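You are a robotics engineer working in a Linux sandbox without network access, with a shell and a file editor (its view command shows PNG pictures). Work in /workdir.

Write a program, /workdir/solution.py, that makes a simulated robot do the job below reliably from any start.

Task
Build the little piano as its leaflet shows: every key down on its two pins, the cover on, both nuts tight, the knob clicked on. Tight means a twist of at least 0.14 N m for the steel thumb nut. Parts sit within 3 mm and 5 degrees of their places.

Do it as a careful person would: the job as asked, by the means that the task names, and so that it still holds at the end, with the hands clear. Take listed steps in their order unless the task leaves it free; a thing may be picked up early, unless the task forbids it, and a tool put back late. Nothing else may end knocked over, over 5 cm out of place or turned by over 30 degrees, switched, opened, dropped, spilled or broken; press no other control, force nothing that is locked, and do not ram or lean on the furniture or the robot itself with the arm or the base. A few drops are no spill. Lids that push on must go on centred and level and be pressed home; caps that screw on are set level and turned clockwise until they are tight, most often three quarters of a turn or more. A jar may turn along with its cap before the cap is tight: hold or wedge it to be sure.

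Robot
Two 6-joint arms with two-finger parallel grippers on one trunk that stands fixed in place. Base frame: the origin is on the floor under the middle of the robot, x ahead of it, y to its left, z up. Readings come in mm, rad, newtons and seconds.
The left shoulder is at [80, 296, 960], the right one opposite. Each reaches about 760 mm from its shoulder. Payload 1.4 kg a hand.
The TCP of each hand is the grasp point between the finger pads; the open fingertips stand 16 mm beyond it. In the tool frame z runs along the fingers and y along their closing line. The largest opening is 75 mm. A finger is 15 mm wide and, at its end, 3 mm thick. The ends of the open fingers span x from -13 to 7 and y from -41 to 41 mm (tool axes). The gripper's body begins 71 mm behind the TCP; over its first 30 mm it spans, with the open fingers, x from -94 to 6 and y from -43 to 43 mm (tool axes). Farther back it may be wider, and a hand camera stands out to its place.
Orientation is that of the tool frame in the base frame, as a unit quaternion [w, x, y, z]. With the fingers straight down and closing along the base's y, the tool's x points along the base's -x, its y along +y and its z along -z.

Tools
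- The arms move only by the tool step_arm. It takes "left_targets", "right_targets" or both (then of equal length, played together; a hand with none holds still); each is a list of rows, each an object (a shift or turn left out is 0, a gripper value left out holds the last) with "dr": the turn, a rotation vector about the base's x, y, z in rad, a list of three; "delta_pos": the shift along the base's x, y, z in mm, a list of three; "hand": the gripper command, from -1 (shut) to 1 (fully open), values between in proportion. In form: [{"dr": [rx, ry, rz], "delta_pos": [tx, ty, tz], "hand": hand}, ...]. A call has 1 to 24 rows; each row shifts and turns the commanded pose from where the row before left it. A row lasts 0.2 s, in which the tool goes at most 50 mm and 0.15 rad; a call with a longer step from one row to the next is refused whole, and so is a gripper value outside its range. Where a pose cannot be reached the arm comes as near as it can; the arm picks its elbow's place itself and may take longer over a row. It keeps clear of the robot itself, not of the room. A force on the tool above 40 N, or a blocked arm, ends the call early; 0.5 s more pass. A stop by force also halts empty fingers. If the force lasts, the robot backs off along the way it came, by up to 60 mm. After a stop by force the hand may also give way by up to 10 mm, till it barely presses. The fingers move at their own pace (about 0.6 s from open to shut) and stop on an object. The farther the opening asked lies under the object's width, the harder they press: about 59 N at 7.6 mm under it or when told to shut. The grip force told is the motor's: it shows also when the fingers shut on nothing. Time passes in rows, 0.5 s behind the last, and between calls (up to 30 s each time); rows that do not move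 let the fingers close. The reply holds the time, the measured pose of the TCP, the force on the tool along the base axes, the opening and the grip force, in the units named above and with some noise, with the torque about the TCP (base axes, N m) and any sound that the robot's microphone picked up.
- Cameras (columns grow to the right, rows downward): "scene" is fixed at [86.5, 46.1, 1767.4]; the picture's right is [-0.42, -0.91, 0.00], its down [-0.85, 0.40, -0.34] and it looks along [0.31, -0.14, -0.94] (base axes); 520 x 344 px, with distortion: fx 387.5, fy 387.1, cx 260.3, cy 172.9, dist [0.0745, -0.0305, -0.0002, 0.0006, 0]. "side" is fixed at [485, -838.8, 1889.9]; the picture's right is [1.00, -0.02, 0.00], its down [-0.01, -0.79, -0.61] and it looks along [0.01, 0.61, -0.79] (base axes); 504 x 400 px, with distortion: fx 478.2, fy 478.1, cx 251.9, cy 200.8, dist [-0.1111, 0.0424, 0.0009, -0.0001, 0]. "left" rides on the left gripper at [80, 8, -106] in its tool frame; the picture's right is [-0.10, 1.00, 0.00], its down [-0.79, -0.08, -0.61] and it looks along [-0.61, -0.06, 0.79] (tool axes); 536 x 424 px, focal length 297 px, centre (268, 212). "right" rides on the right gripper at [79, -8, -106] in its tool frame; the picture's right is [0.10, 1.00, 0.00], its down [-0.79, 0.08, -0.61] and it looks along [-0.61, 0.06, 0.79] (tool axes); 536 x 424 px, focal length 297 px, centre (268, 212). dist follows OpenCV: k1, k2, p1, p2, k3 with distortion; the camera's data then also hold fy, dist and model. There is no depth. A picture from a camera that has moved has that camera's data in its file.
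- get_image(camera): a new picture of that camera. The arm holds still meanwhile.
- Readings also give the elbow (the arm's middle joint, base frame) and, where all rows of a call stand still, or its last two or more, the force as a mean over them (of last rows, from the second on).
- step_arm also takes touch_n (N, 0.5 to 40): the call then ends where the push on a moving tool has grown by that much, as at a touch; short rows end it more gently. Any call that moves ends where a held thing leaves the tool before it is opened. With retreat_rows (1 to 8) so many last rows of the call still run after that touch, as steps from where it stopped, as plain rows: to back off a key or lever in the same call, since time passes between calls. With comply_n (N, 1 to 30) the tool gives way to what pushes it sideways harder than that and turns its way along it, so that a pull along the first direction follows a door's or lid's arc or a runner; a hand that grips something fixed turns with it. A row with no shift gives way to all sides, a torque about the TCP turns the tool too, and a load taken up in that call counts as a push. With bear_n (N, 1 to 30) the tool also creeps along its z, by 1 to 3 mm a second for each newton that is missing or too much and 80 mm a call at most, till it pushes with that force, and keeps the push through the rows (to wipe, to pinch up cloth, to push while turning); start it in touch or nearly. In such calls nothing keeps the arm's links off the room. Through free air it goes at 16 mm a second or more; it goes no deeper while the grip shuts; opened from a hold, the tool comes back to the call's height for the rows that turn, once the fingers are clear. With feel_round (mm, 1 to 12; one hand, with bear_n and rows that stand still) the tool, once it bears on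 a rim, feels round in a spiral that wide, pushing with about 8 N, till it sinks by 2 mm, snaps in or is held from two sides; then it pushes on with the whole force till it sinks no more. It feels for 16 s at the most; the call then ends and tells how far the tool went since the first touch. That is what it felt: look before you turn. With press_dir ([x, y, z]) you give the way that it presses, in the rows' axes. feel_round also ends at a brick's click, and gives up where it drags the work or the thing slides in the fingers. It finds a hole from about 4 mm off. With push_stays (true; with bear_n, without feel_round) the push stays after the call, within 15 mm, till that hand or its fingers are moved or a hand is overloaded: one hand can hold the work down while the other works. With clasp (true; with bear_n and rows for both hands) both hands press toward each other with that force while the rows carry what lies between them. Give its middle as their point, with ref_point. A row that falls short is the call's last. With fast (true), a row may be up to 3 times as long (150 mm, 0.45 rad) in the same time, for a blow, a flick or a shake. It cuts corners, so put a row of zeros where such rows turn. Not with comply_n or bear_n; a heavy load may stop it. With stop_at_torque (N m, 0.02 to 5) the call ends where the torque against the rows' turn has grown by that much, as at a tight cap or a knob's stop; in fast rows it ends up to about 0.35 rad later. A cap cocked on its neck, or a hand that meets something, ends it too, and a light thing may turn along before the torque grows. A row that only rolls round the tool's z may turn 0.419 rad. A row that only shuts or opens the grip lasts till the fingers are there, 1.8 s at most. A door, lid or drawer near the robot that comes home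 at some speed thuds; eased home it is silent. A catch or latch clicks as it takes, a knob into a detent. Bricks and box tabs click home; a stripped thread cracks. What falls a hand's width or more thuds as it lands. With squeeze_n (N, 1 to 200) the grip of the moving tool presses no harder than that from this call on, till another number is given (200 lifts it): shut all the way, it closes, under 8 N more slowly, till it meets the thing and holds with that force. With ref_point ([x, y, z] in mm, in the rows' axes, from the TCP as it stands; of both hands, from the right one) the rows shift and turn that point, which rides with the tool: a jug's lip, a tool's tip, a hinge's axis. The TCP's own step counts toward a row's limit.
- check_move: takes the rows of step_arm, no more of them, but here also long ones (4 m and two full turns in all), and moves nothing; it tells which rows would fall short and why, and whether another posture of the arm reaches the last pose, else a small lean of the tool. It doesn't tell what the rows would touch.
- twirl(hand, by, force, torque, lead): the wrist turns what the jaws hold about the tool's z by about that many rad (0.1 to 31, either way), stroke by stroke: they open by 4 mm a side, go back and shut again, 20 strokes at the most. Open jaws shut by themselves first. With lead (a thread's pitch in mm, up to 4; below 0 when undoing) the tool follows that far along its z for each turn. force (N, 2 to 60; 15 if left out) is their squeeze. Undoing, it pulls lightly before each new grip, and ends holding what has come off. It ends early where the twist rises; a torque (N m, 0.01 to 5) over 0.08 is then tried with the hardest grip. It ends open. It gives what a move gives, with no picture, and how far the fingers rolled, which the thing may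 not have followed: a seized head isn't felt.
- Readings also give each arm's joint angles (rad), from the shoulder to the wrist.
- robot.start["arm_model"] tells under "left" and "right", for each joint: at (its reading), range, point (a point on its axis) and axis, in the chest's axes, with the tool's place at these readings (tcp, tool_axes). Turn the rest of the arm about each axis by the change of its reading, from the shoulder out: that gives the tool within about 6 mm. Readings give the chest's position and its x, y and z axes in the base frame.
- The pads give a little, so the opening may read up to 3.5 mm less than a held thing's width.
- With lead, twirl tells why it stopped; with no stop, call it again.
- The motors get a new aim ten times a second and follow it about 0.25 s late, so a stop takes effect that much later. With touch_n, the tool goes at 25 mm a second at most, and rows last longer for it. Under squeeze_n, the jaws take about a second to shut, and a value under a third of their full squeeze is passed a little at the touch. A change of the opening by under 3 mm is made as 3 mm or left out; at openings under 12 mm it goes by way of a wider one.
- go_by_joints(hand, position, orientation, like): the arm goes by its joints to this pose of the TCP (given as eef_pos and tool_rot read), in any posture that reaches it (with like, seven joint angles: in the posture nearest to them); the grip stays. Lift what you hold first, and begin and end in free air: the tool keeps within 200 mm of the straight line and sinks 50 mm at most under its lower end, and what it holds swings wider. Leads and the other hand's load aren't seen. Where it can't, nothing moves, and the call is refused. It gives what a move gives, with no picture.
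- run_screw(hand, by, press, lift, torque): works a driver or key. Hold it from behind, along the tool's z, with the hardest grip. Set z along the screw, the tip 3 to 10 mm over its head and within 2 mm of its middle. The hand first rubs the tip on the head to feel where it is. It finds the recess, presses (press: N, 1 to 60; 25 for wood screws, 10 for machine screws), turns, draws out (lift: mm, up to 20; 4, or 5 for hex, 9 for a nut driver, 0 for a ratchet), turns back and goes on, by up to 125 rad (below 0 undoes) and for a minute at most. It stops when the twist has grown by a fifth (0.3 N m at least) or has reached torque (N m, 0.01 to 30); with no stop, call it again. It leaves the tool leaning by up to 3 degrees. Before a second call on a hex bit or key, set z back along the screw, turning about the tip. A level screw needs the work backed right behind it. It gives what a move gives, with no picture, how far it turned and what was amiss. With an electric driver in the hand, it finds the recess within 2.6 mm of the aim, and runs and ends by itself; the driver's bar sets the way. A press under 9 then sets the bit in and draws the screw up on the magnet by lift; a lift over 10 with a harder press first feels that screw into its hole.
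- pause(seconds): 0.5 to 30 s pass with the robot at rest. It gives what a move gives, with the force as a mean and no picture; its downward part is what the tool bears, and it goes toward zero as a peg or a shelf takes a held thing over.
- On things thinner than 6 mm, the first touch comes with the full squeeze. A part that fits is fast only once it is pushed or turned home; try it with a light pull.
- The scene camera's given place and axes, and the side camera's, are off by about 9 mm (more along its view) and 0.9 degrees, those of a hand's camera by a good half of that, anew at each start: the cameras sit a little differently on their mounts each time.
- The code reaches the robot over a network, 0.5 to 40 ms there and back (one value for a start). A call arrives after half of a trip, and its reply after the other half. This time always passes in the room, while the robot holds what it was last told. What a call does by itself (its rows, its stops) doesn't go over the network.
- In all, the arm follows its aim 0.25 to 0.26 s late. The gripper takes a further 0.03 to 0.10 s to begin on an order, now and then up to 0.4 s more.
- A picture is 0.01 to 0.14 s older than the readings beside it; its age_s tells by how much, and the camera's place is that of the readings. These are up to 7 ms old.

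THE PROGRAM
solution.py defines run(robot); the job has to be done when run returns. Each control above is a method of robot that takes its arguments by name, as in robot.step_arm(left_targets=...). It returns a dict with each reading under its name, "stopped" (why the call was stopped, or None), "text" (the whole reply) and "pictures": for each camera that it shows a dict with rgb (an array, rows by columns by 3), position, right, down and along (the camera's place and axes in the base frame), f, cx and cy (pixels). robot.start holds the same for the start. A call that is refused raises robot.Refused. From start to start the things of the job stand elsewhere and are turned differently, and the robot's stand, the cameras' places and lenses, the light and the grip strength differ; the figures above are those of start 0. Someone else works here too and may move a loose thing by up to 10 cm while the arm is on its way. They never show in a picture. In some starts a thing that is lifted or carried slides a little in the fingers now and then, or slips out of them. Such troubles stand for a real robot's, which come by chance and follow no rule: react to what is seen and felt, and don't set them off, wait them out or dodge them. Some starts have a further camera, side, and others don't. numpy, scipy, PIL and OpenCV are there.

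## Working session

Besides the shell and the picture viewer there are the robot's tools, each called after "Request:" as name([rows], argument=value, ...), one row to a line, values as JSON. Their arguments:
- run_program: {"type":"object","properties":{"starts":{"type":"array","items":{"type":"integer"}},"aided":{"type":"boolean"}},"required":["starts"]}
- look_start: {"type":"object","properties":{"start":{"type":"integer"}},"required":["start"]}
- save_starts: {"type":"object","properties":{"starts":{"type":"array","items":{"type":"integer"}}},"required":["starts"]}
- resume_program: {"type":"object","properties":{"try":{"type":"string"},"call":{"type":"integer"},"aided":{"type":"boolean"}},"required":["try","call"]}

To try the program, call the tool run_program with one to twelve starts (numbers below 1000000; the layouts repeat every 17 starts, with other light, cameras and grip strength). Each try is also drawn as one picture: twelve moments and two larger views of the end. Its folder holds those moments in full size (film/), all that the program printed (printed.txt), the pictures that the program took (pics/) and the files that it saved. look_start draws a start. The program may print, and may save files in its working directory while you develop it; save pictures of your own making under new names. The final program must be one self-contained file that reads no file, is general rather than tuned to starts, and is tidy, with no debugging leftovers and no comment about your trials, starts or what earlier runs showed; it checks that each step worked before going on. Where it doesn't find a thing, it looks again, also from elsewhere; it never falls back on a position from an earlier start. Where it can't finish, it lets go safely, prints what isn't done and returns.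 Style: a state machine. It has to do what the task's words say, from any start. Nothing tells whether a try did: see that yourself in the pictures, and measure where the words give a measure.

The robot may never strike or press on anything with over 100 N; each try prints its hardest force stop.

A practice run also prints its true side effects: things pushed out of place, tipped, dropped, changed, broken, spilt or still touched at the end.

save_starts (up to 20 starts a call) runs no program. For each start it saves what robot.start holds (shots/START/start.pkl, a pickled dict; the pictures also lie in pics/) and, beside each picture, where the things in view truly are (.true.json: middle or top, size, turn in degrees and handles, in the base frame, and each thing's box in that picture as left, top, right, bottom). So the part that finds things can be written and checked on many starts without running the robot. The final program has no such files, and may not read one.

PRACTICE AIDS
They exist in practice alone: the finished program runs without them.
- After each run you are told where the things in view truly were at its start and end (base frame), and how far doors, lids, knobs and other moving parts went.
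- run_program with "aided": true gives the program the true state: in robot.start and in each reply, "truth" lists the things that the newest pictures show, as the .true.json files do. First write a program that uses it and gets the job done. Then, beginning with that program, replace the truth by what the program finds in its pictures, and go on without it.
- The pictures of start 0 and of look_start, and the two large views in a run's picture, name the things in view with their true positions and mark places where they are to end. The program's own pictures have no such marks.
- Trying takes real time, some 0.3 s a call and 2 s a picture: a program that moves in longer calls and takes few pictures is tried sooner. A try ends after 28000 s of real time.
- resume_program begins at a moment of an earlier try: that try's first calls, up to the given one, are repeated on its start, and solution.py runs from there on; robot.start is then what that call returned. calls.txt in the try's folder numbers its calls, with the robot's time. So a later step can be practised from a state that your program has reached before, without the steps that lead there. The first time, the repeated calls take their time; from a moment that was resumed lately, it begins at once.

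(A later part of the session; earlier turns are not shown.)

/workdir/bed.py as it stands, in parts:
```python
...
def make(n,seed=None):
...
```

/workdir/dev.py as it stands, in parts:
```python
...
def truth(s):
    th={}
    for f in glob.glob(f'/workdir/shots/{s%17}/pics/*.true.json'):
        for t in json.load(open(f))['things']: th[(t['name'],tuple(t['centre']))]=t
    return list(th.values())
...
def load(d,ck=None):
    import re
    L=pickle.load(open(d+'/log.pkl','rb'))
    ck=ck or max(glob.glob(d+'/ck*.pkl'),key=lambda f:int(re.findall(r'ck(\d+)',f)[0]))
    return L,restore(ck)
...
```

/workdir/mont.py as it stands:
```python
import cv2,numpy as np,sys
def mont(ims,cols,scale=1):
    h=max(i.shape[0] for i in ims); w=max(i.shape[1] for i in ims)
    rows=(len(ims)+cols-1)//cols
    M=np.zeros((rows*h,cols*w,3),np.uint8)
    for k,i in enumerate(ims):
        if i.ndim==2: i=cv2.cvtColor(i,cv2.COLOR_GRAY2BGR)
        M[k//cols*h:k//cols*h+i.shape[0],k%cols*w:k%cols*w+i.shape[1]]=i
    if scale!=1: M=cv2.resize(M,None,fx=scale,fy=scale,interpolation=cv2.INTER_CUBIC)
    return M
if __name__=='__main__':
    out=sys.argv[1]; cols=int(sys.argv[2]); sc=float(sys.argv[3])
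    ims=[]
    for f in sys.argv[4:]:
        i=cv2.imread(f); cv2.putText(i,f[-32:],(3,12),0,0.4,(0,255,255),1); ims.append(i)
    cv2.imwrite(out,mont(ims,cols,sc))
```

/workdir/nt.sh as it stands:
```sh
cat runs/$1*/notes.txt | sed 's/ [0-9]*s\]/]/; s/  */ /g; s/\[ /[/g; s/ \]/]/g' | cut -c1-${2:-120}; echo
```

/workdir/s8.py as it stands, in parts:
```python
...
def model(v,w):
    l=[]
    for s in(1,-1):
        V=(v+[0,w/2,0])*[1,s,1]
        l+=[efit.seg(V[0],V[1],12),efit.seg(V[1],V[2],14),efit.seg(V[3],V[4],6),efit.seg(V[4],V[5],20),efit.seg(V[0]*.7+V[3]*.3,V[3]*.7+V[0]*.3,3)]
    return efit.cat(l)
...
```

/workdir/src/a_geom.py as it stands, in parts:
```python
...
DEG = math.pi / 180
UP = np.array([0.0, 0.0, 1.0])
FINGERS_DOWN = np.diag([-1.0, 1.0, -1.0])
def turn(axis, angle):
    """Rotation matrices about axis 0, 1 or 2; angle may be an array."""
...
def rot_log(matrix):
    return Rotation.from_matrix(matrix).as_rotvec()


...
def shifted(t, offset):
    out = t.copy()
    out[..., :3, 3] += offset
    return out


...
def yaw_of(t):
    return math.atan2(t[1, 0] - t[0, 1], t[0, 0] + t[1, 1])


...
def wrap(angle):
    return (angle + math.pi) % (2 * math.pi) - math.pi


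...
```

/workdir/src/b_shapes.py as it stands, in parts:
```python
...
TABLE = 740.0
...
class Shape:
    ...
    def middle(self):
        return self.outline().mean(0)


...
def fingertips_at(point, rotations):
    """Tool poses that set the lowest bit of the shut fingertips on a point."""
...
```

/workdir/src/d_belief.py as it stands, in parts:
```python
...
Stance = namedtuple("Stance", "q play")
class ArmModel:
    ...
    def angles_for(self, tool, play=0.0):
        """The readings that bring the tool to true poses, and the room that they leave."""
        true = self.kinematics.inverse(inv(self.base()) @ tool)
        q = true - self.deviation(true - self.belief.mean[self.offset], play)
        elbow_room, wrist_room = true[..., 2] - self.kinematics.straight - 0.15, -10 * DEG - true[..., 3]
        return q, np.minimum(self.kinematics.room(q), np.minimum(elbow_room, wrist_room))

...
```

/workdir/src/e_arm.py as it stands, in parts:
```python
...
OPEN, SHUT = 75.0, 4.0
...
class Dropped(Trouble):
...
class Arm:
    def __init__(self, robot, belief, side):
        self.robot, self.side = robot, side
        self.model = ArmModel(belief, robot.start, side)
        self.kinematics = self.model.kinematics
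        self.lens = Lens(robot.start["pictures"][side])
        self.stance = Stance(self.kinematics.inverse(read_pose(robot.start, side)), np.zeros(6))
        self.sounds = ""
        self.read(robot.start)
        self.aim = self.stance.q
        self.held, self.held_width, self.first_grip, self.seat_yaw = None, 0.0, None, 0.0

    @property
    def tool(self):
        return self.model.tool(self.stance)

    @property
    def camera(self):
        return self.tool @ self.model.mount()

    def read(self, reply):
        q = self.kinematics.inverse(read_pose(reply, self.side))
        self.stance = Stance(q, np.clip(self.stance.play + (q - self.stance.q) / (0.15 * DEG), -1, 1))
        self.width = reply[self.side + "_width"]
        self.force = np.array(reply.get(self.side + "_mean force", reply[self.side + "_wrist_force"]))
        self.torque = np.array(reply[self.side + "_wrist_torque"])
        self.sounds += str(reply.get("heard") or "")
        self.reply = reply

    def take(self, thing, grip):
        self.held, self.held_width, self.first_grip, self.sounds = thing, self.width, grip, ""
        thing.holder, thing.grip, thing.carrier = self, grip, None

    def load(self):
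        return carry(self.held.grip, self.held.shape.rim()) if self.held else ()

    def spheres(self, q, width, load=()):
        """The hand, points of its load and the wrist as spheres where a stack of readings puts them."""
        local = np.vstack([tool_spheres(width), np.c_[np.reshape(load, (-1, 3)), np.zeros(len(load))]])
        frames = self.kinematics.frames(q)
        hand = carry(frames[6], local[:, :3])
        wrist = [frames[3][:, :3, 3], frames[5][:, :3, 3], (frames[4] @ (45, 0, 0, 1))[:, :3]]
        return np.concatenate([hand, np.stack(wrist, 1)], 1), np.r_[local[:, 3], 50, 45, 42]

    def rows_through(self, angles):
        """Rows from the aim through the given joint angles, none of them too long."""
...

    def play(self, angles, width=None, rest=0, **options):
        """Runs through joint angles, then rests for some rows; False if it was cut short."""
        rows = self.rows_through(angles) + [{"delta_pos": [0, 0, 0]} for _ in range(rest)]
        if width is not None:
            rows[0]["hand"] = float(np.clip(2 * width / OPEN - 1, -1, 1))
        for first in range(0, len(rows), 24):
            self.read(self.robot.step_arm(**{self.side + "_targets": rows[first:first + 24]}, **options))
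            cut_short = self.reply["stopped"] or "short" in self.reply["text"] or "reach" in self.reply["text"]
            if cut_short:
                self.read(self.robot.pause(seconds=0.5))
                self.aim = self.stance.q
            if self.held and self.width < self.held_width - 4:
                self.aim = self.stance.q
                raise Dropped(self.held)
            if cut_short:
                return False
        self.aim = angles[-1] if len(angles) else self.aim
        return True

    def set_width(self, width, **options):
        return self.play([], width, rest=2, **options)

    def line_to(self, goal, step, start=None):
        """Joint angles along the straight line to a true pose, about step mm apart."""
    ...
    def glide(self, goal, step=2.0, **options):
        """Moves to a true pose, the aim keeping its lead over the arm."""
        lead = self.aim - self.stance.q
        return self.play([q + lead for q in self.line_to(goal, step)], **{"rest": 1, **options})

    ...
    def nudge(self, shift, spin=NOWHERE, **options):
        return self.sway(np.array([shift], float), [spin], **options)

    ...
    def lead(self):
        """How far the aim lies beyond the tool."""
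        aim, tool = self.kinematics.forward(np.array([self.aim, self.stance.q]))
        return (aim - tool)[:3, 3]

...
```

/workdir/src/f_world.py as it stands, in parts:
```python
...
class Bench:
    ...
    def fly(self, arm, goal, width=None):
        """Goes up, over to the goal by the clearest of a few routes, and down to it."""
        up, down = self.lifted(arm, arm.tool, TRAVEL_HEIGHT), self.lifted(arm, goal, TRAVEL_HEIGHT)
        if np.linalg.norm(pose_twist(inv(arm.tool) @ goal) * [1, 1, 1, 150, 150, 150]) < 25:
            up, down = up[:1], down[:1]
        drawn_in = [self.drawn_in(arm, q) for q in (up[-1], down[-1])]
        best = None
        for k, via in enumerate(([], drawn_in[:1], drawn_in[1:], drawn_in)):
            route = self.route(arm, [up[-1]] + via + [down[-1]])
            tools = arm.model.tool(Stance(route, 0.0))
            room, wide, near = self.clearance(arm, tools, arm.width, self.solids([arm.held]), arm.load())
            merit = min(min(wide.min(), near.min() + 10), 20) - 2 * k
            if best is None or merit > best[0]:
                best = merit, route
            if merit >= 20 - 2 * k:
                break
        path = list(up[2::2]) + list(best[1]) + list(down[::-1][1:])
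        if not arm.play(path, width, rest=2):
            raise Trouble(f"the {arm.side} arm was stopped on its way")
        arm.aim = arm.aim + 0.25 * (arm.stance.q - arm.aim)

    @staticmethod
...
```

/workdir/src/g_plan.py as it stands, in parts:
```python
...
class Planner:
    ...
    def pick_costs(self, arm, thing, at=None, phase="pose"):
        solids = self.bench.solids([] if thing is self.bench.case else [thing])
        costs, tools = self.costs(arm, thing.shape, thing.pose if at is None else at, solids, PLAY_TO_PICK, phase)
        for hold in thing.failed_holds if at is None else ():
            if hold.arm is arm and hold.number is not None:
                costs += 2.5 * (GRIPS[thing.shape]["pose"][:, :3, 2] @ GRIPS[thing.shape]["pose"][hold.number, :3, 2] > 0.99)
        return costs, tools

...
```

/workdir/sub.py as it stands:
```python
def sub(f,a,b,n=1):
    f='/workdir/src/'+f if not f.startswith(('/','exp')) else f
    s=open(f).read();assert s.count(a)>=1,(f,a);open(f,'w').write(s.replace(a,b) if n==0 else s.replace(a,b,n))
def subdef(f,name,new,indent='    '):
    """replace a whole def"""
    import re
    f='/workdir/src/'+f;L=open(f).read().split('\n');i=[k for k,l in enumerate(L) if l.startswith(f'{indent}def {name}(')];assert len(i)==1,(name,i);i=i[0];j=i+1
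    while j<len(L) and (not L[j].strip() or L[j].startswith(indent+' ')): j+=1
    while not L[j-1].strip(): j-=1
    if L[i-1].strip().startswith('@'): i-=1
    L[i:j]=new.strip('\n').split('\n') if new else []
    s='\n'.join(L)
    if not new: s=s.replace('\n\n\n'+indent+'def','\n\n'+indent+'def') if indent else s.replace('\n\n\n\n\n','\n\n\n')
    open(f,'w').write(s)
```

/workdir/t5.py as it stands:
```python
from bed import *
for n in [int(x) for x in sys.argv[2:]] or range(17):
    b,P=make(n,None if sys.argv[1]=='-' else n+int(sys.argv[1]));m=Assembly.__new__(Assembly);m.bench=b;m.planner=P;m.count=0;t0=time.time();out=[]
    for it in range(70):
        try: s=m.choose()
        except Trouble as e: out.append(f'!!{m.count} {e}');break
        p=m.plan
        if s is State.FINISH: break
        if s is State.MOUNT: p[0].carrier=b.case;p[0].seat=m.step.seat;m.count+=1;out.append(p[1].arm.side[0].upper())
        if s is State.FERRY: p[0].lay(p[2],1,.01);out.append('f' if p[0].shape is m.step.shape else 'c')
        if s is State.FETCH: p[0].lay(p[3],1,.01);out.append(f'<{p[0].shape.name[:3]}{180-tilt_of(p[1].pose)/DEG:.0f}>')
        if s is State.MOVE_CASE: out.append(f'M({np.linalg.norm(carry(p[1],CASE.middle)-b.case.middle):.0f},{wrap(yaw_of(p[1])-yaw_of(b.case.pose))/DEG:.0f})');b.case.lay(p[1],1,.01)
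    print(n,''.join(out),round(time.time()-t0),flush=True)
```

```bash
cd /workdir; cp -r src src020; cat off.py tr.py; bash nt.sh 020_start41 110 | head -30; bash nt.sh 020_start43 110 | grep -n -A22 'ck 10[0-9][0-9] CHOOSE' | head -60
```

```text
# replays a recorded try offline: python off.py runs/xxx  (uses current solution.py)
import pickle,sys,numpy as np
class Off:
    offline=1
    class Refused(Exception): pass
    class End(BaseException): pass
    def __init__(s,d): s.L=pickle.load(open(d+'/log.pkl','rb'));s.start=s.L[0][2];s.i=0
    def __getattr__(s,name):
        def call(**kw):
            s.i+=1
            if s.i>=len(s.L) or s.L[s.i][0]!=name: raise s.End(f'diverged at {s.i} {name}')
            o=s.L[s.i][2]
            if isinstance(o,str): raise s.Refused(o)
            return o
        return call
if __name__=='__main__':
    G={'__name__':'solution'};exec(compile(open(sys.argv[2] if len(sys.argv)>2 else 'solution.py').read(),'solution.py','exec'),G);G['run'](Off(sys.argv[1]))
# tr.py run lo hi : per call true-ish tool position, commanded shift, force
from dev import *
import re
d=glob.glob('runs/'+sys.argv[1]+'*')[0];lo,hi=int(sys.argv[2]),int(sys.argv[3]);L=pickle.load(open(d+'/log.pkl','rb'))
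base=int(re.findall(r'\[(\d+)',open(d+'/notes.txt').read())[0]) if L[0][2]['time_s']>.01 else 0
cks=sorted((int(re.findall(r'ck(\d+)',f)[0]),f) for f in glob.glob(d+'/ck*.pkl'));f=([f for n,f in cks if n>=hi] or [cks[-1][1]])[0];m=restore(f);b=m.bench
for i in range(lo,hi+1):
    n,kw,o=L[i-base]
    if n=='get_image' or isinstance(o,str): print(i,n,o if isinstance(o,str) else '');continue
    side=kw.get('hand') or ('left' if 'left_targets' in kw else 'right');a=b.arms[side=='right'];a.read(o);rows=kw.get(side+'_targets',[])
    s=np.sum([r['delta_pos'] for r in rows],0) if rows else n
    tip=carry(a.tool,np.vstack([x[2:5] for x in finger_outlines(a.width)]))[:,2].min()-TABLE
    print(i,side[0],len(rows),np.round(s,1) if rows else n,a.tool[:3,3].round(1),'tip',round(tip,1),'w',a.width,'F',a.force.round(0),o['stopped'] or '')
[20] calibrated True left [-0.1 -0.7 0.9 -0.3 -1.5 1.]
[42] calibrated True right [-1.6 -0.7 0.3 3.3 1.7 -1.]
[136] survey True [] 17
[137] == ck 137 CHOOSE 13
[137] MOVE_CASE [527. 139.] -46 to [527. 139.] -46 L at [-104. 86. 43.] yaw 90 tilt 12
[153] grasp w 36.7 off [-0.1 -0.8 0.2]
[157] case [527. 139.] -46
[158] == ck 158 CHOOSE 13
[158] MOVE_CASE [527. 139.] -46 to [527. 139.] -46 L at [-104. 86. 43.] yaw 90 tilt 12
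[173] grasp w 36.7 off [-0.2 0.6 0.1]
[177] case [527. 139.] -46
[178] == ck 178 CHOOSE 13
[178] MOVE_CASE [527. 139.] -46 to [527. 139.] -46 L at [-104. 86. 43.] yaw 90 tilt 12
[195] grasp w 36.7 off [-0.7 -0.1 -1.4]
[199] case [527. 139.] -46
[200] == ck 200 CHOOSE 13
[200] MOVE_CASE [527. 139.] -46 to [527. 139.] -46 L at [-104. 86. 43.] yaw 90 tilt 12
[215] grasp w 36.7 off [-0.5 -0.1 -0.3]
[219] case [527. 139.] -46
[220] == ck 220 CHOOSE 13
[220] MOVE_CASE [527. 139.] -46 to [527. 139.] -46 L at [-104. 86. 43.] yaw 90 tilt 12
[237] grasp w 36.7 off [0. 0.5 0.1]
[241] case [527. 139.] -46
[242] == ck 242 CHOOSE 13
[242] MOVE_CASE [527. 139.] -46 to [527. 139.] -46 L at [-104. 86. 43.] yaw 90 tilt 12
[258] TROUBLE MOVE_CASE 13 the fingers did not get down beside the case
[259] == ck 259 CHOOSE 13
[259] MOVE_CASE [527. 139.] -46 to [527. 139.] -46 L at [-104. 86. 43.] yaw 90 tilt 12
[278] grasp w 36.7 off [-0.2 -0. -0.2]
[282] case [527. 140.] -46
167:[1002] == ck 1002 CHOOSE 11
168-[1002] FERRY black key [216. 231.] -67 L at [0. -36. 19.] yaw 90 tilt 15 [283. 235.]
169-[1017] grasp w 9.2 off [-0.6 -0.4 -0.5]
170-[1019] held [0.1 -0.2 0.3 -0.2 0. -0.] 9.2 0
171-[1021] held [0. -0.5 0.5 -0.5 0.1 0.2] 9.2 1
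172-[1038] laid
173:[1039] == ck 1039 CHOOSE 11
174-[1039] MOUNT black key [283. 234.] -29 L at [0. -42. 21.] yaw 90 tilt 24 
175-[1057] grasp w 9.2 off [0.2 0.2 0.2]
176-[1059] held [-0. -0. 0.2 -0.2 -0.1 0.1] 9.2 1
177-[1062] held [-0.2 0.3 0. -0.2 -0.1 0.3] 9.2 3
178-[1064] held [-0.2 0.4 -0. -0.2 -0. 0.2] 9.2 3
179-[1083] held [-0.2 -0.1 0.2 0.3 -0. 0.1] 9.2 3
180-[1083] height [-0.1 0.4 12.1 1.1 0.1 -0.2] [0.5 12.3] [-1.9 2.3 -7.8]
181-[1084] rock
182-[1085] held [-0.2 -1.1 0.6 0.4 -0.1 0.5] 9.2 3
183-[1085] height [0.3 0.3 13. 1.8 0. -0.6] [0.5 13.4] [-2.1 2.5 -7.9]
184-[1086] rock
185-[1087] held [-0.2 -1. 0.4 0.3 0.1 -0.1] 9.2 3
186-[1087] height [0.3 0.4 12.7 1.6 0.1 -1.] [0.6 13.] [-2.2 3.4 -8.1]
187-[1092] orbit 3.0
188-[1095] orbit 4.5
189-[1098] touch 10.08
190-[1106] TROUBLE SET_DOWN 11 the fingers did not get down beside the black key
191-[1107] == ck 1107 CHOOSE 11
192-[1107] FERRY black key [389. 347.] 132 L at [0. -36. 20.] yaw -90 tilt 12 [365. 316.]
193-[1126] grasp w 9.2 off [1.6 1. -0.7]
194-[1128] held [0. -0.5 0.4 -0.1 -0.1 0.] 9.2 0
195-[1130] held [0. -0.6 0.2 -0.1 -0. 0.] 9.2 0
```

```bash
cd /workdir; cat > x1.py <<'E'
# lead = integrated command - read pose
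from dev import *
def leads(run):
    d=glob.glob('runs/'+run+'*')[0];L=pickle.load(open(d+'/log.pkl','rb'));aim={s:np.array(L[0][2][s+'_eef_pos'],float) for s in('left','right')};pos=dict(aim);out=[]
    for i,(n,kw,o) in enumerate(L):
        if isinstance(o,str) or n!='step_arm': continue
        s='left' if 'left_targets' in kw else 'right';rows=kw[s+'_targets'];d=np.sum([r['delta_pos'] for r in rows],0);p=np.array(o[s+'_eef_pos'])
        aim[s]=aim[s]+d;cut=bool(o['stopped'] or 'short' in o['text'] or 'reach' in o['text'])
        if cut: aim[s]=p.copy()
        r=np.hypot(p[0]-60,p[1]-(300 if s=='left' else -300))
        out.append((i,s[0],len(rows),d,p-pos[s],aim[s]-p,r,p,cut));pos[s]=p
    return out
if __name__=='__main__':
    lo,hi=int(sys.argv[2]),int(sys.argv[3])
    for i,s,n,d,m,l,r,p,c in leads(sys.argv[1]):
        if lo<=i<=hi: print(i,s,n,'cmd',d.round(1),'moved',m.round(1),'lead',l.round(1),'r',int(r),'z',p[2],'CUT'*c)
E
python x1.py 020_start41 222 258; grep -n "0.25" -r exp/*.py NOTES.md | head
```

```text
223 l 6 cmd [  0.1   0.3 -19.9] moved [  3.   -0.1 -13.4] lead [ 1.1 -1.1 -2. ] r 425 z 808.9 
225 l 2 cmd [-0.8  0.3 -4. ] moved [-0.9  0.2 -4. ] lead [ 1.2 -1.  -2. ] r 424 z 804.9 
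226 l 2 cmd [-0.3  0.2 -4. ] moved [-0.4 -0.4 -3.8] lead [ 1.3 -0.4 -2.2] r 423 z 801.1 
227 l 2 cmd [-0.2  0.2 -4. ] moved [ 0.4  0.5 -3.7] lead [ 0.7 -0.7 -2.5] r 424 z 797.4 
228 l 2 cmd [-0.4  0.2 -3.4] moved [-1.6  0.2 -4.5] lead [ 1.9 -0.7 -1.4] r 422 z 792.9 
229 l 2 cmd [ 0.4  0.1 -2.3] moved [ 0.3 -1.6 -3.1] lead [ 2.1  1.  -0.6] r 423 z 789.8 
230 l 2 cmd [ 0.2  0.  -1.5] moved [ 0.1  1.6 -0.6] lead [ 2.1 -0.6 -1.5] r 423 z 789.2 
231 l 2 cmd [ 0.2  0.  -1.4] moved [ 0.4 -0.1 -1.1] lead [ 1.9 -0.5 -1.8] r 423 z 788.1 
232 l 2 cmd [ 0.   0.  -1.3] moved [ 0.4 -0.1 -1.4] lead [ 1.5 -0.3 -1.7] r 423 z 786.7 
233 l 2 cmd [-0.2  0.1 -1.3] moved [ 0.1  0.3 -0.3] lead [ 1.2 -0.6 -2.7] r 423 z 786.4 
234 l 2 cmd [-0.2  0.  -1.3] moved [-0.1  0.3 -0.6] lead [ 1.1 -0.8 -3.4] r 423 z 785.8 
235 l 2 cmd [-0.2 -0.1 -1.3] moved [-0.5 -0.2 -1. ] lead [ 1.4 -0.7 -3.7] r 423 z 784.8 
236 l 2 cmd [ 0.  -0.1 -1.3] moved [ 0.3  0.3 -0.9] lead [ 1.1 -1.1 -4.1] r 423 z 783.9 
237 l 2 cmd [0 0 0] moved [ 0.3 -0.3 -0.1] lead [ 0.8 -0.8 -4. ] r 423 z 783.8 
238 l 2 cmd [ 2.1 -0.7  7.2] moved [ 0.2 -0.2  0.5] lead [ 2.8 -1.2  2.7] r 424 z 784.3 
239 l 2 cmd [0 0 0] moved [-0.5  0.1 -0.1] lead [ 3.3 -1.3  2.8] r 423 z 784.2 
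240 l 9 cmd [ 0.2  0.4 35.4] moved [-0.3  0.2 32.3] lead [ 3.8 -1.2  6. ] r 423 z 816.5 
243 l 4 cmd [-0.6 -1.3  4.6] moved [ 0.  -0.1  7.4] lead [ 3.2 -2.4  3.2] r 423 z 823.9 
245 l 7 cmd [ -0.2  -0.2 -20.4] moved [  2.   -1.  -14.8] lead [ 1.  -1.6 -2.3] r 425 z 809.1 
247 l 2 cmd [-1.  -0.1 -4. ] moved [-1.3  0.1 -4.5] lead [ 1.3 -1.8 -1.8] r 424 z 804.6 
248 l 2 cmd [-0.4 -0.3 -4. ] moved [-0.4  0.  -3.9] lead [ 1.3 -2.1 -1.9] r 423 z 800.7 
249 l 2 cmd [-0.2 -0.3 -4. ] moved [ 0.1 -0.1 -3.8] lead [ 1.1 -2.3 -2.1] r 423 z 796.9 
250 l 2 cmd [-0.2 -0.3 -3.3] moved [-1.3 -0.4 -4.9] lead [ 2.1 -2.2 -0.6] r 422 z 792.0 
251 l 2 cmd [ 0.3 -0.4 -2.1] moved [-0.7 -0.1 -2.1] lead [ 3.1 -2.5 -0.6] r 422 z 789.9 
252 l 2 cmd [ 0.7 -0.5 -1.6] moved [ 1.  -0.3 -1.3] lead [ 2.8 -2.7 -0.9] r 423 z 788.6 
253 l 2 cmd [ 0.2 -0.4 -1.3] moved [ 0.7  0.1 -1.5] lead [ 2.3 -3.2 -0.7] r 423 z 787.1 
254 l 2 cmd [-0.1 -0.4 -0.4] moved [-0.1 -0.4  0. ] lead [ 2.3 -3.2 -1.1] r 423 z 787.1 
255 l 2 cmd [-0.1 -0.2 -1.3] moved [ 0.2  0.  -0.4] lead [ 2.  -3.5 -2. ] r 423 z 786.7 
256 l 2 cmd [-0.2 -0.2 -1.3] moved [ 0.   0.1 -0.1] lead [ 1.8 -3.8 -3.2] r 423 z 786.6 
257 l 2 cmd [-0.2 -0.2 -1.3] moved [-0.4 -0.2 -1. ] lead [ 2.  -3.8 -3.5] r 423 z 785.6 
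258 l 2 cmd [-0.  -0.2 -1.3] moved [ 0.   0.  -0.4] lead [ 2.  -3.9 -4.4] r 423 z 785.2 
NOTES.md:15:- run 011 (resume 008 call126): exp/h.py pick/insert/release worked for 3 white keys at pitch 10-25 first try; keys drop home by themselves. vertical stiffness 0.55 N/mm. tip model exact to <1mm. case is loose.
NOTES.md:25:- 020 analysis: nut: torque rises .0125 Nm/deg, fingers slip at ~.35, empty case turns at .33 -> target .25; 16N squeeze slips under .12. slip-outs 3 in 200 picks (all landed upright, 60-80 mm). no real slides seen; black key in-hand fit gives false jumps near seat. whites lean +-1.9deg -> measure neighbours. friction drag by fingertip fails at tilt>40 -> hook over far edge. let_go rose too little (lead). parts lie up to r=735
```

```bash
cd /workdir; cat > x2.py <<'E'
from x1 import *
for d in sorted(glob.glob('runs/020*')):
    O=leads(d[5:]);A=np.array([(r,l[2],s=='l',i) for i,s,n,c,m,l,r,p,cut in O if n==2 and c[2]<-3 and c[2]>-4.1 and m[2]<-2.5])
    U=np.array([(r,l[2],s=='l') for i,s,n,c,m,l,r,p,cut in O if c[2]>20 and abs(c[:2]).max()<8 and m[2]>10])
    t=''
    for side in(1,0):
        for lo,hi in((0,400),(400,520),(520,800)):
            a=A[(A[:,2]==side)&(A[:,0]>lo)&(A[:,0]<hi),1];u=U[(U[:,2]==side)&(U[:,0]>lo)&(U[:,0]<hi),1]
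            t+=f' | {np.percentile(a,5):5.1f} {np.median(a):5.1f} {np.percentile(a,95):5.1f} u{np.median(u) if len(u) else 0:4.1f}' if len(a)>3 else ' |'+' '*24
    print(d[-2:],sum(o[-1] for o in O),t)
E
python x2.py
```

```text
34 1  |  -0.5   4.6   9.5 u 8.6 |  -2.7  -0.7   0.5 u 7.5 |  -1.1  -0.2   0.9 u 8.8 |                         |  -4.3  -2.2  -1.3 u 3.3 |  -4.7  -2.6   3.1 u 6.8
37 0  |  -4.2  -3.0  -1.1 u 2.6 |  -4.6  -3.4  -2.5 u 3.7 |                         |                         |  -3.8  -3.0  -1.3 u 4.4 |  -4.7  -3.2   2.4 u 6.5
38 2  |  -1.1   0.0   1.3 u 4.4 |  -3.2  -1.9  -0.4 u 6.2 |  -1.4   0.0   2.8 u 8.5 |  -3.0  -1.8   0.3 u 2.7 |  -4.7  -3.4  -2.5 u 3.9 |  -6.9  -4.0  -0.3 u 6.5
39 1  |  -2.7  -1.5   0.2 u 3.4 |  -2.8  -2.2  -2.0 u 3.6 |  -5.6  -3.7  -3.1 u 6.8 |                         |  -1.0   0.0   1.6 u 7.9 |  -4.6  -2.0   4.1 u 9.4
40 0  |  -2.9  -2.6  -2.3 u 4.0 |  -4.5  -3.3  -1.8 u 4.7 |                         |  -1.4   0.9   7.1 u 6.1 |  -2.8   3.4   6.9 u10.9 |                        
41 0  |                         |  -2.1   1.7   6.3 u 8.4 |                         |                         |                         |                        
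42 39  |  -2.2  -1.3   1.2 u 3.0 |  -4.0  -1.9   1.5 u 5.9 |                         |   0.5   2.3   4.1 u 6.8 |  -2.3   0.4   3.6 u 8.2 |  -4.1   0.1   2.7 u 7.9
43 2  |  -5.4  -2.2   0.4 u 1.6 | -19.7 -14.9  -5.8 u-5.8 | -20.3 -13.1  -2.4 u 4.8 |                         |  -4.5  -2.0  -1.0 u 4.2 |  -4.1  -3.0  -2.5 u 8.7
44 0  |                         |                         |                         |  -5.6  -3.8  -3.4 u 1.7 |  -5.1  -3.0   0.1 u 2.9 |  -7.9  -4.3   3.0 u 4.5
45 6  |  -3.3  -2.5  -2.0 u 1.1 |  -5.3  -3.4   2.1 u 4.5 |  -6.0  -3.5  -2.6 u 8.5 |                         |  -4.0  -3.0  -1.6 u 4.8 |  -2.3  -1.2   0.9 u 7.7
46 41  |  -2.9  -1.5  -0.9 u 3.4 |                         |                         |                         |  -4.5  -3.1   2.1 u 6.0 |  -5.2  -1.5   1.5 u 7.7
48 0  |                         |  -4.5  -3.9  -2.1 u 3.9 |                         |                         |                         |                        
```

```bash
cd /workdir; cat > x3.py <<'E'
from bed import *
b,P=make(4);a=b.arms[0];print((a.kinematics.limits/DEG).round(),a.kinematics.links,a.kinematics.straight/DEG)
R=np.arange(500,820,2.)
for spin in(0,45,70,90,105,115):
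    o=[]
    for tilt in(30,40,45,50,54,58,62,66):
        pts=np.c_[60+R,300+0*R,745+0*R];T=fingertips_at(pts,np.tile(turn(1,-tilt*DEG)@turn(2,spin*DEG)@FINGERS_DOWN,(len(R),1,1)))
        room=a.model.angles_for(T)[1];ok=room>.02
        q=a.model.angles_for(T)[0];c,r=a.spheres(q,SHUT);low=(c[...,2]-r-TABLE)[:,r>0].min(1)
        o.append(f'{tilt}:{R[ok].min():.0f}-{R[ok].max():.0f}({low[ok][-1]:.0f})' if ok.any() else f'{tilt}:-')
    print(spin,*o)
E
python x3.py; time python t5.py - 
```

```text
[[-173.  148.]
 [ -88.  118.]
 [ -62.   85.]
 [-178.   -2.]
 [ -88.   88.]
 [-118.  118.]] [[  19.99   -0.      0.  ]
 [  -0.     -0.    263.98]
 [ 244.99    0.     60.04]
 [   0.05   -0.    -74.01]
 [   0.      0.      0.  ]
 [ -44.05   -0.   -166.34]] -76.228725293323
0 30:500-614(51) 40:500-656(28) 45:500-674(16) 50:500-692(4) 54:500-706(-6) 58:500-718(-16) 62:500-728(-25) 66:500-738(-35)
45 30:500-624(63) 40:500-664(43) 45:500-684(33) 50:500-700(22) 54:500-712(13) 58:500-722(4) 62:500-732(-5) 66:500-740(-14)
70 30:500-640(60) 40:500-678(46) 45:500-694(38) 50:500-710(30) 54:500-720(23) 58:500-730(16) 62:500-738(9) 66:500-744(2)
90 30:500-654(56) 40:500-690(41) 45:500-706(33) 50:500-718(24) 54:500-728(17) 58:500-736(10) 62:500-742(3) 66:500-748(-5)
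105 30:500-664(46) 40:500-698(28) 45:500-714(18) 50:500-726(8) 54:500-734(0) 58:500-740(-8) 62:500-746(-16) 66:500-750(-23)
115 30:500-670(40) 40:500-704(21) 45:500-718(11) 50:500-728(1) 54:500-736(-7) 58:500-742(-16) 62:500-748(-24) 66:500-750(-32)
0 fLLL<whi44>fLLfRRRLLLRfRM(190,-45)fLLRL 3
1 LRRfRRRRRLLfRfRfRM(120,15)RLRfL 4
2 RRRfRfRfRfRfRRRfRfR!!12 the black key is out of reach 3
3 LLLLLRRRLLLM(171,-45)LLfLLfRL 4
4 LLLfLRfLfRRLLLLfRM(134,-45)RfL<nut52>fRfL 3
5 LLLfLLRRRLLLfLfLcM(152,-45)<cov52>fLLfLfL 5
6 RRRfRRfRRRRRfRfRfRM(181,-30)<cov52>RfL<nut52>fRfR 4
7 LLLLfL<whi35>fLRRLLLfLfLM(171,-30)<cov52><cov44>fLLfLL 4
8 fRRfRfRfRLfRLfRfRfRfRfRM(82,-30)fLfRLfR 5
9 LLfLfLL<whi52>fLfLLLLfLfLfLM(197,30)fLfLfLL 4
10 RRRRRRR<top52>cc<top52>RRfRfRfRfRfM(184,-45)fRLRL 4
11 LLRLLRRRLLLLfLM(152,15)<cov52>fLfLfLL 3
12 fcM(172,-45)RLLLLRfLfLLLfLfLfL<cov44>RfLfLL 28
13 LLLfLfLfLLfLLLLfLfLM(141,15)fRLfRL 5
14 LLRRRRRfRLLfRfRfRM(171,-30)<cov52>fLLRfR 4
15 LRLfLRfLRRLLRfLfLM(152,-45)fRLRR 4
16 fRRRfRRRRfRRRfRfRfRM(60,-15)RRRR 4
real	1m29.627s
user	1m22.537s
sys	0m7.229s
```

```bash
cd /workdir; cat > x4.py <<'E'
from bed import *
for n in range(17):
    b,P=make(n);o=[]
    real=[tuple(np.round(t['centre'][:2])) for t in truth(n)]
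    for t in b.parts:
        if any(np.isfinite(P.pick_costs(a,t)[0]).any() for a in b.arms): continue
        a=min(b.arms,key=lambda a:np.linalg.norm((t.middle-a.kinematics.base)[:2]));d=(t.middle-a.kinematics.base)[:2]
        fake=min(np.linalg.norm(np.array(real)-t.middle[:2],axis=1))>2
        o.append(f"{t.shape.name[:5]}{'?'*fake} {t.middle[:2].round()} r{np.linalg.norm(d):.0f} front-ang {wrap(yaw_of(t.pose)-math.pi/2-math.atan2(d[1],d[0]))/DEG:.0f}")
    print(n,'; '.join(o))
E
python x4.py; python - <<'E'
import json,glob
for s in (34,37,38):
    import pickle
    L=pickle.load(open(glob.glob(f'/workdir/runs/020_start{s}')[0]+'/log.pkl','rb'));S=pickle.load(open(f'/workdir/shots/{s%17}/start.pkl','rb'))
    print(s,L[0][2]['chest position'],S['chest position'])
E
ls runs/020_start44
```

```text
34 [0.0, 0.1, 960.0] [0.1, -0.1, 960.0]
37 [0.0, -0.1, 960.1] [0.0, -0.1, 960.0]
38 [0.1, 0.1, 959.9] [0.0, 0.1, 960.0]
calls.txt
ck140_387.90.pkl
ck183_441.80.pkl
ck229_499.60.pkl
ck272_555.00.pkl
ck315_608.00.pkl
ck362_666.30.pkl
ck391_702.40.pkl
ck441_759.50.pkl
ck498_896.50.pkl
ck536_957.40.pkl
ck566_1004.00.pkl
ck597_1049.50.pkl
ck626_1095.70.pkl
ck665_1169.10.pkl
ck697_1216.50.pkl
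ck733_1265.20.pkl
ck767_1320.00.pkl
ck807_1382.60.pkl
ck94_324.60.pkl
film
film.png
log.pkl
notes.txt
pics
printed.txt
solution.pyTraceback (most recent call last):
  File "/workdir/x4.py", line 9, in <module>
    o.append(f"{t.shape.name[:5]}{'?'*fake} {t.middle[:2].round()} r{np.linalg.norm(d):.0f} front-ang {wrap(yaw_of(t.pose)-math.pi/2-math.atan2(d[1],d[0]))/DEG:.0f}")
                                  ~~~^~~~~
TypeError: can't multiply sequence by non-int of type 'numpy.bool'
```

```bash
cd /workdir; sed -i "s/'?'\*fake/'?'*int(fake)/" x4.py; python x4.py
```

```text
0 white [ 766. -120.] r729 front-ang -178
1 
2 black [ 171. -150.] r187 front-ang -141
3 
4 nut [724. -38.] r714 front-ang 40
5 cover [725.  33.] r717 front-ang -14; knob? [670. 158.] r626 front-ang -135
6 cover [ 770. -165.] r723 front-ang 127; knob? [683.  22.] r683 front-ang 136
7 white [673.  87.] r649 front-ang -119; cover [746. -83.] r719 front-ang -3
8 
9 white [694.  40.] r685 front-ang 72
10 white [ 766. -248.] r708 front-ang -141
11 cover [733. -59.] r715 front-ang -173
12 cover [ 733. -163.] r687 front-ang -134
13 cover [724.  -1.] r728 front-ang 13
14 cover [ 773. -126.] r734 front-ang -168
15 
16 
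```

```bash
cd /workdir; for r in runs/01[5-9]* runs/020*; do n=$(grep -c FETCH $r/notes.txt 2>/dev/null); [ "$n" != "0" ] && [ -n "$n" ] && { echo $r; grep -E "FETCH|pulled" $r/notes.txt | sed 's/ [0-9]*s\]/]/; s/  */ /g; s/\[ /[/g; s/ \]/]/g' | cut -c1-110 | head -12; }; done
```

```text
runs/015_start1
[873] FETCH black key [615. 161.] 176 L at [3. -50. 35.] yaw 173 tilt 35 [-75. 27. 0.]
[911] TROUBLE FETCH 12 the black key is not where it was
runs/018_start11
[160] FETCH cover [741. -53.] -63 L at [-86. -7. 24.] yaw 129 tilt 52 [-75. 27. 0.]
[188] pulled [735. -25.] -55
[189] FETCH cover [735. -25.] -55 L at [-85. -5. 25.] yaw 122 tilt 44 [-75. 27. 0.]
[191] TROUBLE FETCH 13 the cover does not lie as planned
[192] FETCH cover [730. -37.] -55 L at [-85. -5. 25.] yaw 121 tilt 44 [-75. 27. 0.]
[222] pulled [728. -12.] -49
[223] FETCH cover [728. -12.] -49 L at [-82. -8. 27.] yaw 26 tilt 52 [-75. 27. 0.]
[226] TROUBLE FETCH 13 the cover does not lie as planned
[227] FETCH cover [725. -24.] -49 L at [-82. -8. 27.] yaw 25 tilt 52 [-75. 27. 0.]
[257] pulled [731. -5.] -49
[258] FETCH cover [731. -5.] -49 L at [-82. -8. 27.] yaw 27 tilt 52 [-75. 27. 0.]
[260] TROUBLE FETCH 13 the cover does not lie as planned
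runs/020_start39
[293] FETCH cover [722. 34.] 53 R at [-80. 3. 25.] yaw 60 tilt 44 [-75. -27. 0.]
[316] pulled [726. 36.] 55
[317] FETCH cover [726. 36.] 55 L at [-72. 5. 24.] yaw 8 tilt 52 [-80. 0. 0.]
[349] pulled [695. 20.] 43
runs/020_start40
[347] FETCH white key D/G/A [470. -177.] -47 R at [2. -84. 25.] yaw 60 tilt 0 [23. -39. 0.]
[383] pulled [490. -212.] -45
[384] FETCH white key D/G/A [490. -212.] -45 R at [1. -87. 27.] yaw 53 tilt 20 [-8. -44. 0.]
[411] pulled [488. -243.] -44
[412] FETCH white key D/G/A [488. -243.] -44 R at [1. -87. 27.] yaw 48 tilt 20 [34. 29. 0.]
[414] TROUBLE FETCH 13 the white key D/G/A does not lie as planned
[452] FETCH white key D/G/A [409. -122.] -158 R at [-1. -88. 27.] yaw -168 tilt 20 [23. -39. 0.]
[491] pulled [435. -162.] -159
[524] FETCH white key D/G/A [433. -156.] -159 R at [-1. 4. 27.] yaw 174 tilt 20 [8. -44. 0.]
[552] pulled [446. -198.] -160
[553] FETCH white key D/G/A [446. -198.] -160 R at [-1. 4. 27.] yaw 169 tilt 20 [-8. 44. 0.]
[583] pulled [442. -155.] -159
runs/020_start43
[509] FETCH white key D/G/A [690. 35.] 140 R at [3. 10. 25.] yaw -113 tilt 52 [-61. -51. 0.]
[541] pulled [644. -20.] 122
runs/020_start44
[441] FETCH white key E/B [763. -241.] -47 R at [-5. -93. 25.] yaw 49 tilt 52 [-42. 15. 0.]
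[465] TROUBLE FETCH 6 the white key E/B is not where it was
[498] FETCH white key E/B [762. -241.] -47 R at [-5. -93. 25.] yaw 49 tilt 52 [-42. -15. 0.]
[530] TROUBLE FETCH 6 the white key E/B is not where it was
[536] FETCH white key E/B [762. -241.] -47 R at [-5. -93. 25.] yaw 49 tilt 52 [-42. -15. 0.]
[560] TROUBLE FETCH 6 the white key E/B is not where it was
[566] FETCH white key E/B [763. -241.] -46 R at [-5. -93. 25.] yaw 49 tilt 52 [-42. 15. 0.]
[591] TROUBLE FETCH 6 the white key E/B is not where it was
[597] FETCH white key E/B [763. -242.] -46 R at [-5. -93. 25.] yaw 49 tilt 52 [-45. 0. 0.]
[618] TROUBLE FETCH 6 the white key E/B is not where it was
[626] FETCH white key E/B [763. -241.] -47 R at [-5. -93. 25.] yaw 49 tilt 52 [-42. -15. 0.]
[654] TROUBLE FETCH 6 the white key E/B is not where it was
runs/020_start45
[245] FETCH cover [739. -59.] -63 L at [-86. -7. 24.] yaw 129 tilt 52 [-75. 27. 0.]
[274] pulled [684. -29.] -54
runs/020_start46
[292] FETCH cover [724. -163.] -33 R at [-79. -9. 28.] yaw 50 tilt 44 [-75. 27. 0.]
[314] pulled [723. -162.] -32
```

```bash
cd /workdir; python tr.py 020_start44 446 465 | cut -c1-110; python tr.py 020_start39 302 316 | cut -c1-110;  python tr.py 020_start43 522 540 | cut -c1-110
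```

```text
446 r 2 [-0.4 -0.3 -4.1] [ 721.1 -277.3  781.8] tip 29.1 w 0.0 F [ 0.  0. -0.] 
447 r 2 [-0.3 -0.  -4.1] [ 721.1 -276.9  777.8] tip 25.0 w 0.0 F [ 5.  1. -2.] 
448 r 2 [-0.3  0.2 -3.5] [ 721.3 -276.9  774.9] tip 22.2 w 0.0 F [-2.  0.  1.] 
449 r 2 [-0.4  0.2 -2.8] [ 720.1 -274.7  771.9] tip 19.2 w 0.0 F [ 4. -1. -0.] 
450 r 2 [ 0.2  0.1 -2. ] [ 719.7 -275.   770.4] tip 17.6 w 0.0 F [-2. -1.  1.] 
451 r 2 [ 0.4  0.2 -1.6] [ 719.8 -275.1  767.1] tip 14.3 w 0.0 F [-2. -0.  1.] 
452 r 2 [ 0.4  0.3 -0.5] [ 719.8 -275.1  767.1] tip 14.3 w 0.0 F [-3. -1.  2.] 
453 r 2 [ 0.4  0.3 -0.5] [ 721.2 -275.1  767.2] tip 14.4 w 0.0 F [-2.  0.  1.] 
454 r 2 [-0.4  0.3 -0.5] [ 721.6 -275.1  765.5] tip 12.7 w 0.0 F [-2. -0.  0.] 
455 r 2 [-0.6  0.3 -0.5] [ 721.6 -274.9  765.5] tip 12.7 w 0.0 F [-0.  1.  1.] 
456 r 2 [-0.6  0.2 -0.5] [ 722.1 -275.   765.2] tip 12.4 w 0.0 F [1. 0. 0.] 
457 r 2 [-0.8  0.3 -0.5] [ 722.1 -275.   765.1] tip 12.3 w 0.0 F [ 1. -1.  2.] 
458 r 2 [-0.8  0.3 -0.5] [ 722.3 -275.1  765. ] tip 12.3 w 0.0 F [2. 0. 0.] 
459 r 2 [ -0.   -0.  -12.3] [ 725.  -275.1  764.6] tip 12.0 w 0.0 F [1. 1. 1.] 
460 r 8 [-16.9   6.2   0.6] [ 713.6 -269.4  764.6] tip 12.1 w 0.0 F [4. 0. 1.] 
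461 r 2 [-0.  -0.  -0.5] [ 713.3 -269.5  764.1] tip 11.6 w 0.0 F [2. 0. 1.] 
462 r 7 [-17.7   4.7   0. ] [ 690.2 -266.5  753.1] tip 0.4 w 0.0 F [ 3. -1.  0.] 
463 r 2 [ 7.6 -3.   2.8] [ 692.6 -266.8  755. ] tip 2.4 w 0.0 F [-0. -1.  0.] 
464 r 9 [ 2.3 -1.5 42.1] [ 692.8 -266.5  789.4] tip 36.8 w 0.0 F [ 2.  0. -1.] 
465 get_image 
302 r 2 [-0.   0.  -2.2] [671.  -27.7 772.8] tip 21.4 w 0.0 F [-0. -1. -1.] 
303 r 2 [-0.3 -0.2 -1.8] [670.5 -28.  771.8] tip 20.4 w 0.0 F [1. 0. 1.] 
304 r 2 [-0.1 -0.  -1.5] [670.2 -28.3 770. ] tip 18.6 w 0.0 F [-2. -2.  1.] 
305 r 2 [ 0.1  0.1 -1.2] [669.7 -28.5 767.6] tip 16.2 w 0.0 F [-2. -0.  0.] 
306 r 2 [ 0.4  0.2 -0.3] [671.  -29.9 767.5] tip 16.0 w 0.0 F [0. 0. 0.] 
307 r 2 [ 0.1  0.2 -1.2] [671.7 -28.9 765.7] tip 14.3 w 0.0 F [-1. -0. -1.] 
308 r 2 [  0.    0.  -31.1] [683.7 -22.9 762.9] tip 12.0 w 0.0 F [-2. -2.  3.] 
309 r 7 [-16.6  -6.    0.3] [673.4 -28.4 762.7] tip 12.0 w 0.0 F [2. 1. 2.] 
310 r 2 [ 0.   0.  -3.2] [673.3 -28.4 762.5] tip 11.8 w 0.0 F [2. 1. 2.] 
311 r 7 [-17.   -6.3   0.3] [659.  -33.8 762.3] tip 11.7 w 0.0 F [3. 0. 2.] 
312 r 2 [0.  0.  0.5] [658.8 -34.  762.2] tip 11.6 w 0.0 F [2. 0. 1.] 
313 r 7 [-17.2  -6.4   0.2] [637.  -42.2 755.2] tip 4.4 w 0.0 F [3. 1. 1.] 
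314 r 2 [15.9  5.9 21.6] [642.8 -40.5 763.1] tip 12.7 w 0.0 F [0. 1. 2.] 
315 r 9 [ 5.9  1.5 48.5] [641.6 -41.1 793.9] tip 43.5 w 0.0 F [ 3.  2. -2.] 
316 get_image 
522 r 2 [-0.2 -0.3 -1.5] [656.5  -0.6 770.1] tip 17.3 w 0.0 F [0. 0. 1.] 
523 r 2 [-0.4 -0.5 -1.4] [655.9  -1.  767.8] tip 15.0 w 0.0 F [ 2.  0. -0.] 
524 r 2 [-0.  -0.3 -1.3] [655.5  -1.3 765.9] tip 13.1 w 0.0 F [1. 0. 0.] 
525 r 2 [ 0.2 -0.1 -1.3] [655.5  -1.3 765.8] tip 13.0 w 0.0 F [0. 0. 1.] 
526 r 2 [ 0.1 -0.1 -1.3] [655.6  -1.3 765.6] tip 12.9 w 0.0 F [ 1. -0.  0.] 
527 r 2 [ 0.1 -0.1 -1.3] [656.2  -1.1 765.9] tip 13.2 w 0.0 F [2. 1. 0.] 
528 r 2 [-0.2 -0.2 -1.3] [656.8  -0.8 765. ] tip 12.3 w 0.0 F [-2. -2.  1.] 
529 r 2 [ 0.   0.  -9.7] [661.9   1.9 764.8] tip 12.2 w 0.0 F [-2. -0.  1.] 
530 r 8 [-13.2 -13.    0.1] [650.7  -6.5 764.5] tip 12.1 w 0.0 F [1. 2. 1.] 
531 r 2 [ 0.   0.  -0.4] [650.6  -6.6 764.5] tip 12.1 w 0.0 F [2. 1. 2.] 
532 r 7 [-14.  -11.6   0.1] [636.8 -16.9 763.6] tip 11.2 w 0.0 F [ 2.  2. -0.] 
533 r 2 [ 0.   0.  -0.4] [636.8 -17.  763.5] tip 11.1 w 0.0 F [2. 1. 0.] 
534 r 8 [-13.9 -11.8   0.1] [622.1 -29.2 763.1] tip 10.7 w 0.0 F [-2. -0.  1.] 
535 r 2 [0. 0. 0.] [622.1 -29.2 763.3] tip 10.9 w 0.0 F [1. 1. 1.] 
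536 r 7 [-13.7 -11.8   0. ] [608.6 -41.4 763.2] tip 10.8 w 0.0 F [2. 2. 1.] 
537 r 2 [0.  0.  0.6] [608.3 -41.5 763.2] tip 10.8 w 0.0 F [2. 1. 1.] 
538 r 7 [-13.1 -10.9   0. ] [595.1 -52.9 762.4] tip 9.9 w 0.0 F [1. 0. 2.] 
539 r 2 [ 9.2  6.  11.5] [595.6 -52.3 763.3] tip 10.8 w 0.0 F [ 1.  1. -0.] 
540 r 9 [ 0.7  0.4 40.9] [592.8 -53.5 794.2] tip 41.8 w 0.0 F [ 1.  1. -1.] 
```

```bash
cd /workdir; cat > ed1.py <<'E'
from sub import *
# ---- arm
sub('e_arm.py','''        self.aim = self.stance.q
        self.held, self.held_width''','''        self.aim, self.free_lead = self.stance.q, -1.0
        self.held, self.held_width''')
subdef('e_arm.py','play','''
    def play(self, angles, width=None, rest=0, **options):
        """Runs through joint angles, then rests for some rows; False if it was cut short."""
        rows = self.rows_through(angles) + [{"delta_pos": [0, 0, 0]} for _ in range(rest)]
        if width is not None:
            rows[0]["hand"] = float(np.clip(2 * width / OPEN - 1, -1, 1))
        height, fall = self.tool[2, 3], -sum(row["delta_pos"][2] for row in rows)
        for first in range(0, len(rows), 24):
            self.read(self.robot.step_arm(**{self.side + "_targets": rows[first:first + 24]}, **options))
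            cut_short = self.reply["stopped"] or "short" in self.reply["text"] or "reach" in self.reply["text"]
            if cut_short:
                self.read(self.robot.pause(seconds=0.5))
                self.aim = self.stance.q
            if self.held and self.width < self.held_width - 4:
                self.aim = self.stance.q
                raise Dropped(self.held)
            if cut_short:
                return False
        self.aim = angles[-1] if len(angles) else self.aim
        if fall > 1 and height - self.tool[2, 3] > min(0.7 * fall, 8):
            self.free_lead = min(self.lead[2], -1.0)
        return True
''')
subdef('e_arm.py','rise','''
    def rise(self, height, step=5.0):
        """Goes straight up, and on by what the soft joints left out."""
        goal = shifted(self.tool, height * UP)
        for _ in range(3):
            if not self.glide(goal, step, rest=2) or (goal - self.tool)[2, 3] < 8:
                break
''')
subdef('e_arm.py','descend','''
    @property
    def pressing(self):
        """How much farther the aim lies under the tool than it does when the tool sinks freely."""
        return self.free_lead - self.lead[2]

    def descend(self, goal, engaged=0.0):
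        """Sinks to a true pose in small steps, steering down to `engaged` mm over it; False if held up."""
        for count in range(45):
            error = (goal - self.tool)[:3, 3]
            free = -error[2] - engaged
            if error[2] > -0.7 or self.pressing > 6:
                break
            fall = np.clip((free if free > 0 else -error[2]) / 4, 1.3, 4)
            if 0 < free < 4 and np.linalg.norm(error[:2]) > 0.6 and count < 25:
                fall = 0.4
            gain = 0.5 if free > -0.5 else 0.0
            self.nudge(np.r_[gain * error[:2], -fall], 0.4 * gain * rot_log(goal[:3, :3] @ self.tool[:3, :3].T))
        return (self.tool - goal)[2, 3] < 1.5
''')
sub('f_world.py','''        arm.aim = arm.aim + 0.25 * (arm.stance.q - arm.aim)
''','''        if arm.model.tool(Stance(down[-1], 0.0))[2, 3] > goal[2, 3] + 12:
            arm.aim = arm.aim + 0.6 * (arm.stance.q - arm.aim)
''')
E
python ed1.py; grep -n "rise(" src/*.py; grep -n "loose\|\.carrier" src/*.py | cut -c1-150
```

```text
src/c_vision.py:164:    def linearise(self, samples, at):
src/c_vision.py:183:            uv, normal, motion, _ = self.linearise(samples, guess @ twist_pose(root @ best))
src/c_vision.py:209:            uv, normal, motion, scale = self.linearise(samples, at)
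src/d_belief.py:28:    def surprise(self, rows, gap):
src/d_belief.py:33:        noise = max(1.0, self.surprise(rows, gap) / 20) ** 2
src/e_arm.py:136:    def rise(self, height, step=5.0):
src/f_world.py:163:                if self.belief.surprise(*sighting_equation(arm.model, arm.stance, thing, fit)) > 30:
src/h_skills.py:56:        hold.arm.rise(25, 6, rest=2)
src/h_skills.py:140:            arm.rise(step.catch + 20 - height, 4)
src/h_skills.py:258:        arm.rise(40, 6, rest=2)
src/i_machine.py:145:        arm.rise(25, 4)
src/i_machine.py:154:        hold.arm.rise(30, 5, rest=2)
src/i_machine.py:164:            hold.arm.rise(25, 4)
src/d_belief.py:121:        self.holder = self.grip = self.carrier = self.seat = None
src/d_belief.py:130:        if self.carrier:
src/d_belief.py:131:            return self.carrier.pose @ self.seat
src/d_belief.py:140:    def loose(self):
src/d_belief.py:141:        return not (self.holder or self.carrier)
src/d_belief.py:145:        if self.carrier:
src/d_belief.py:146:            return self.carrier.motion()
src/d_belief.py:156:        self.holder = self.carrier = None
src/e_arm.py:69:        thing.holder, thing.grip, thing.carrier = self, grip, None
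src/f_world.py:154:        for thing in sorted((t for t in self.things if t.loose),
src/f_world.py:188:        self.parts = [t for t in self.parts if not t.loose or t.misses < 2]
src/f_world.py:208:        known = [t.shape for t in self.parts if t.sightings or not t.loose]
src/f_world.py:218:            seated = [t for t in self.parts if t.carrier]
src/f_world.py:226:                    thing.carrier = self.case
src/f_world.py:303:            hints = [(t.shape, t.pose) for t in self.parts if t.loose and not t.sightings] + self.hints
src/g_plan.py:142:        """For each path of the thing: which loose parts it would touch, and whether it is open at all."""
src/g_plan.py:143:        others = [t for t in self.bench.parts if t.loose and t is not thing]
src/g_plan.py:158:        lying = [(t.shape, t.pose) for t in self.bench.things if t.loose and t is not thing]
src/i_machine.py:66:        things = [t for t in self.bench.parts if t.loose and t.shape is step.shape and t.sightings]
src/i_machine.py:124:        thing.holder, thing.carrier, thing.seat = None, self.bench.case, self.step.seat
```

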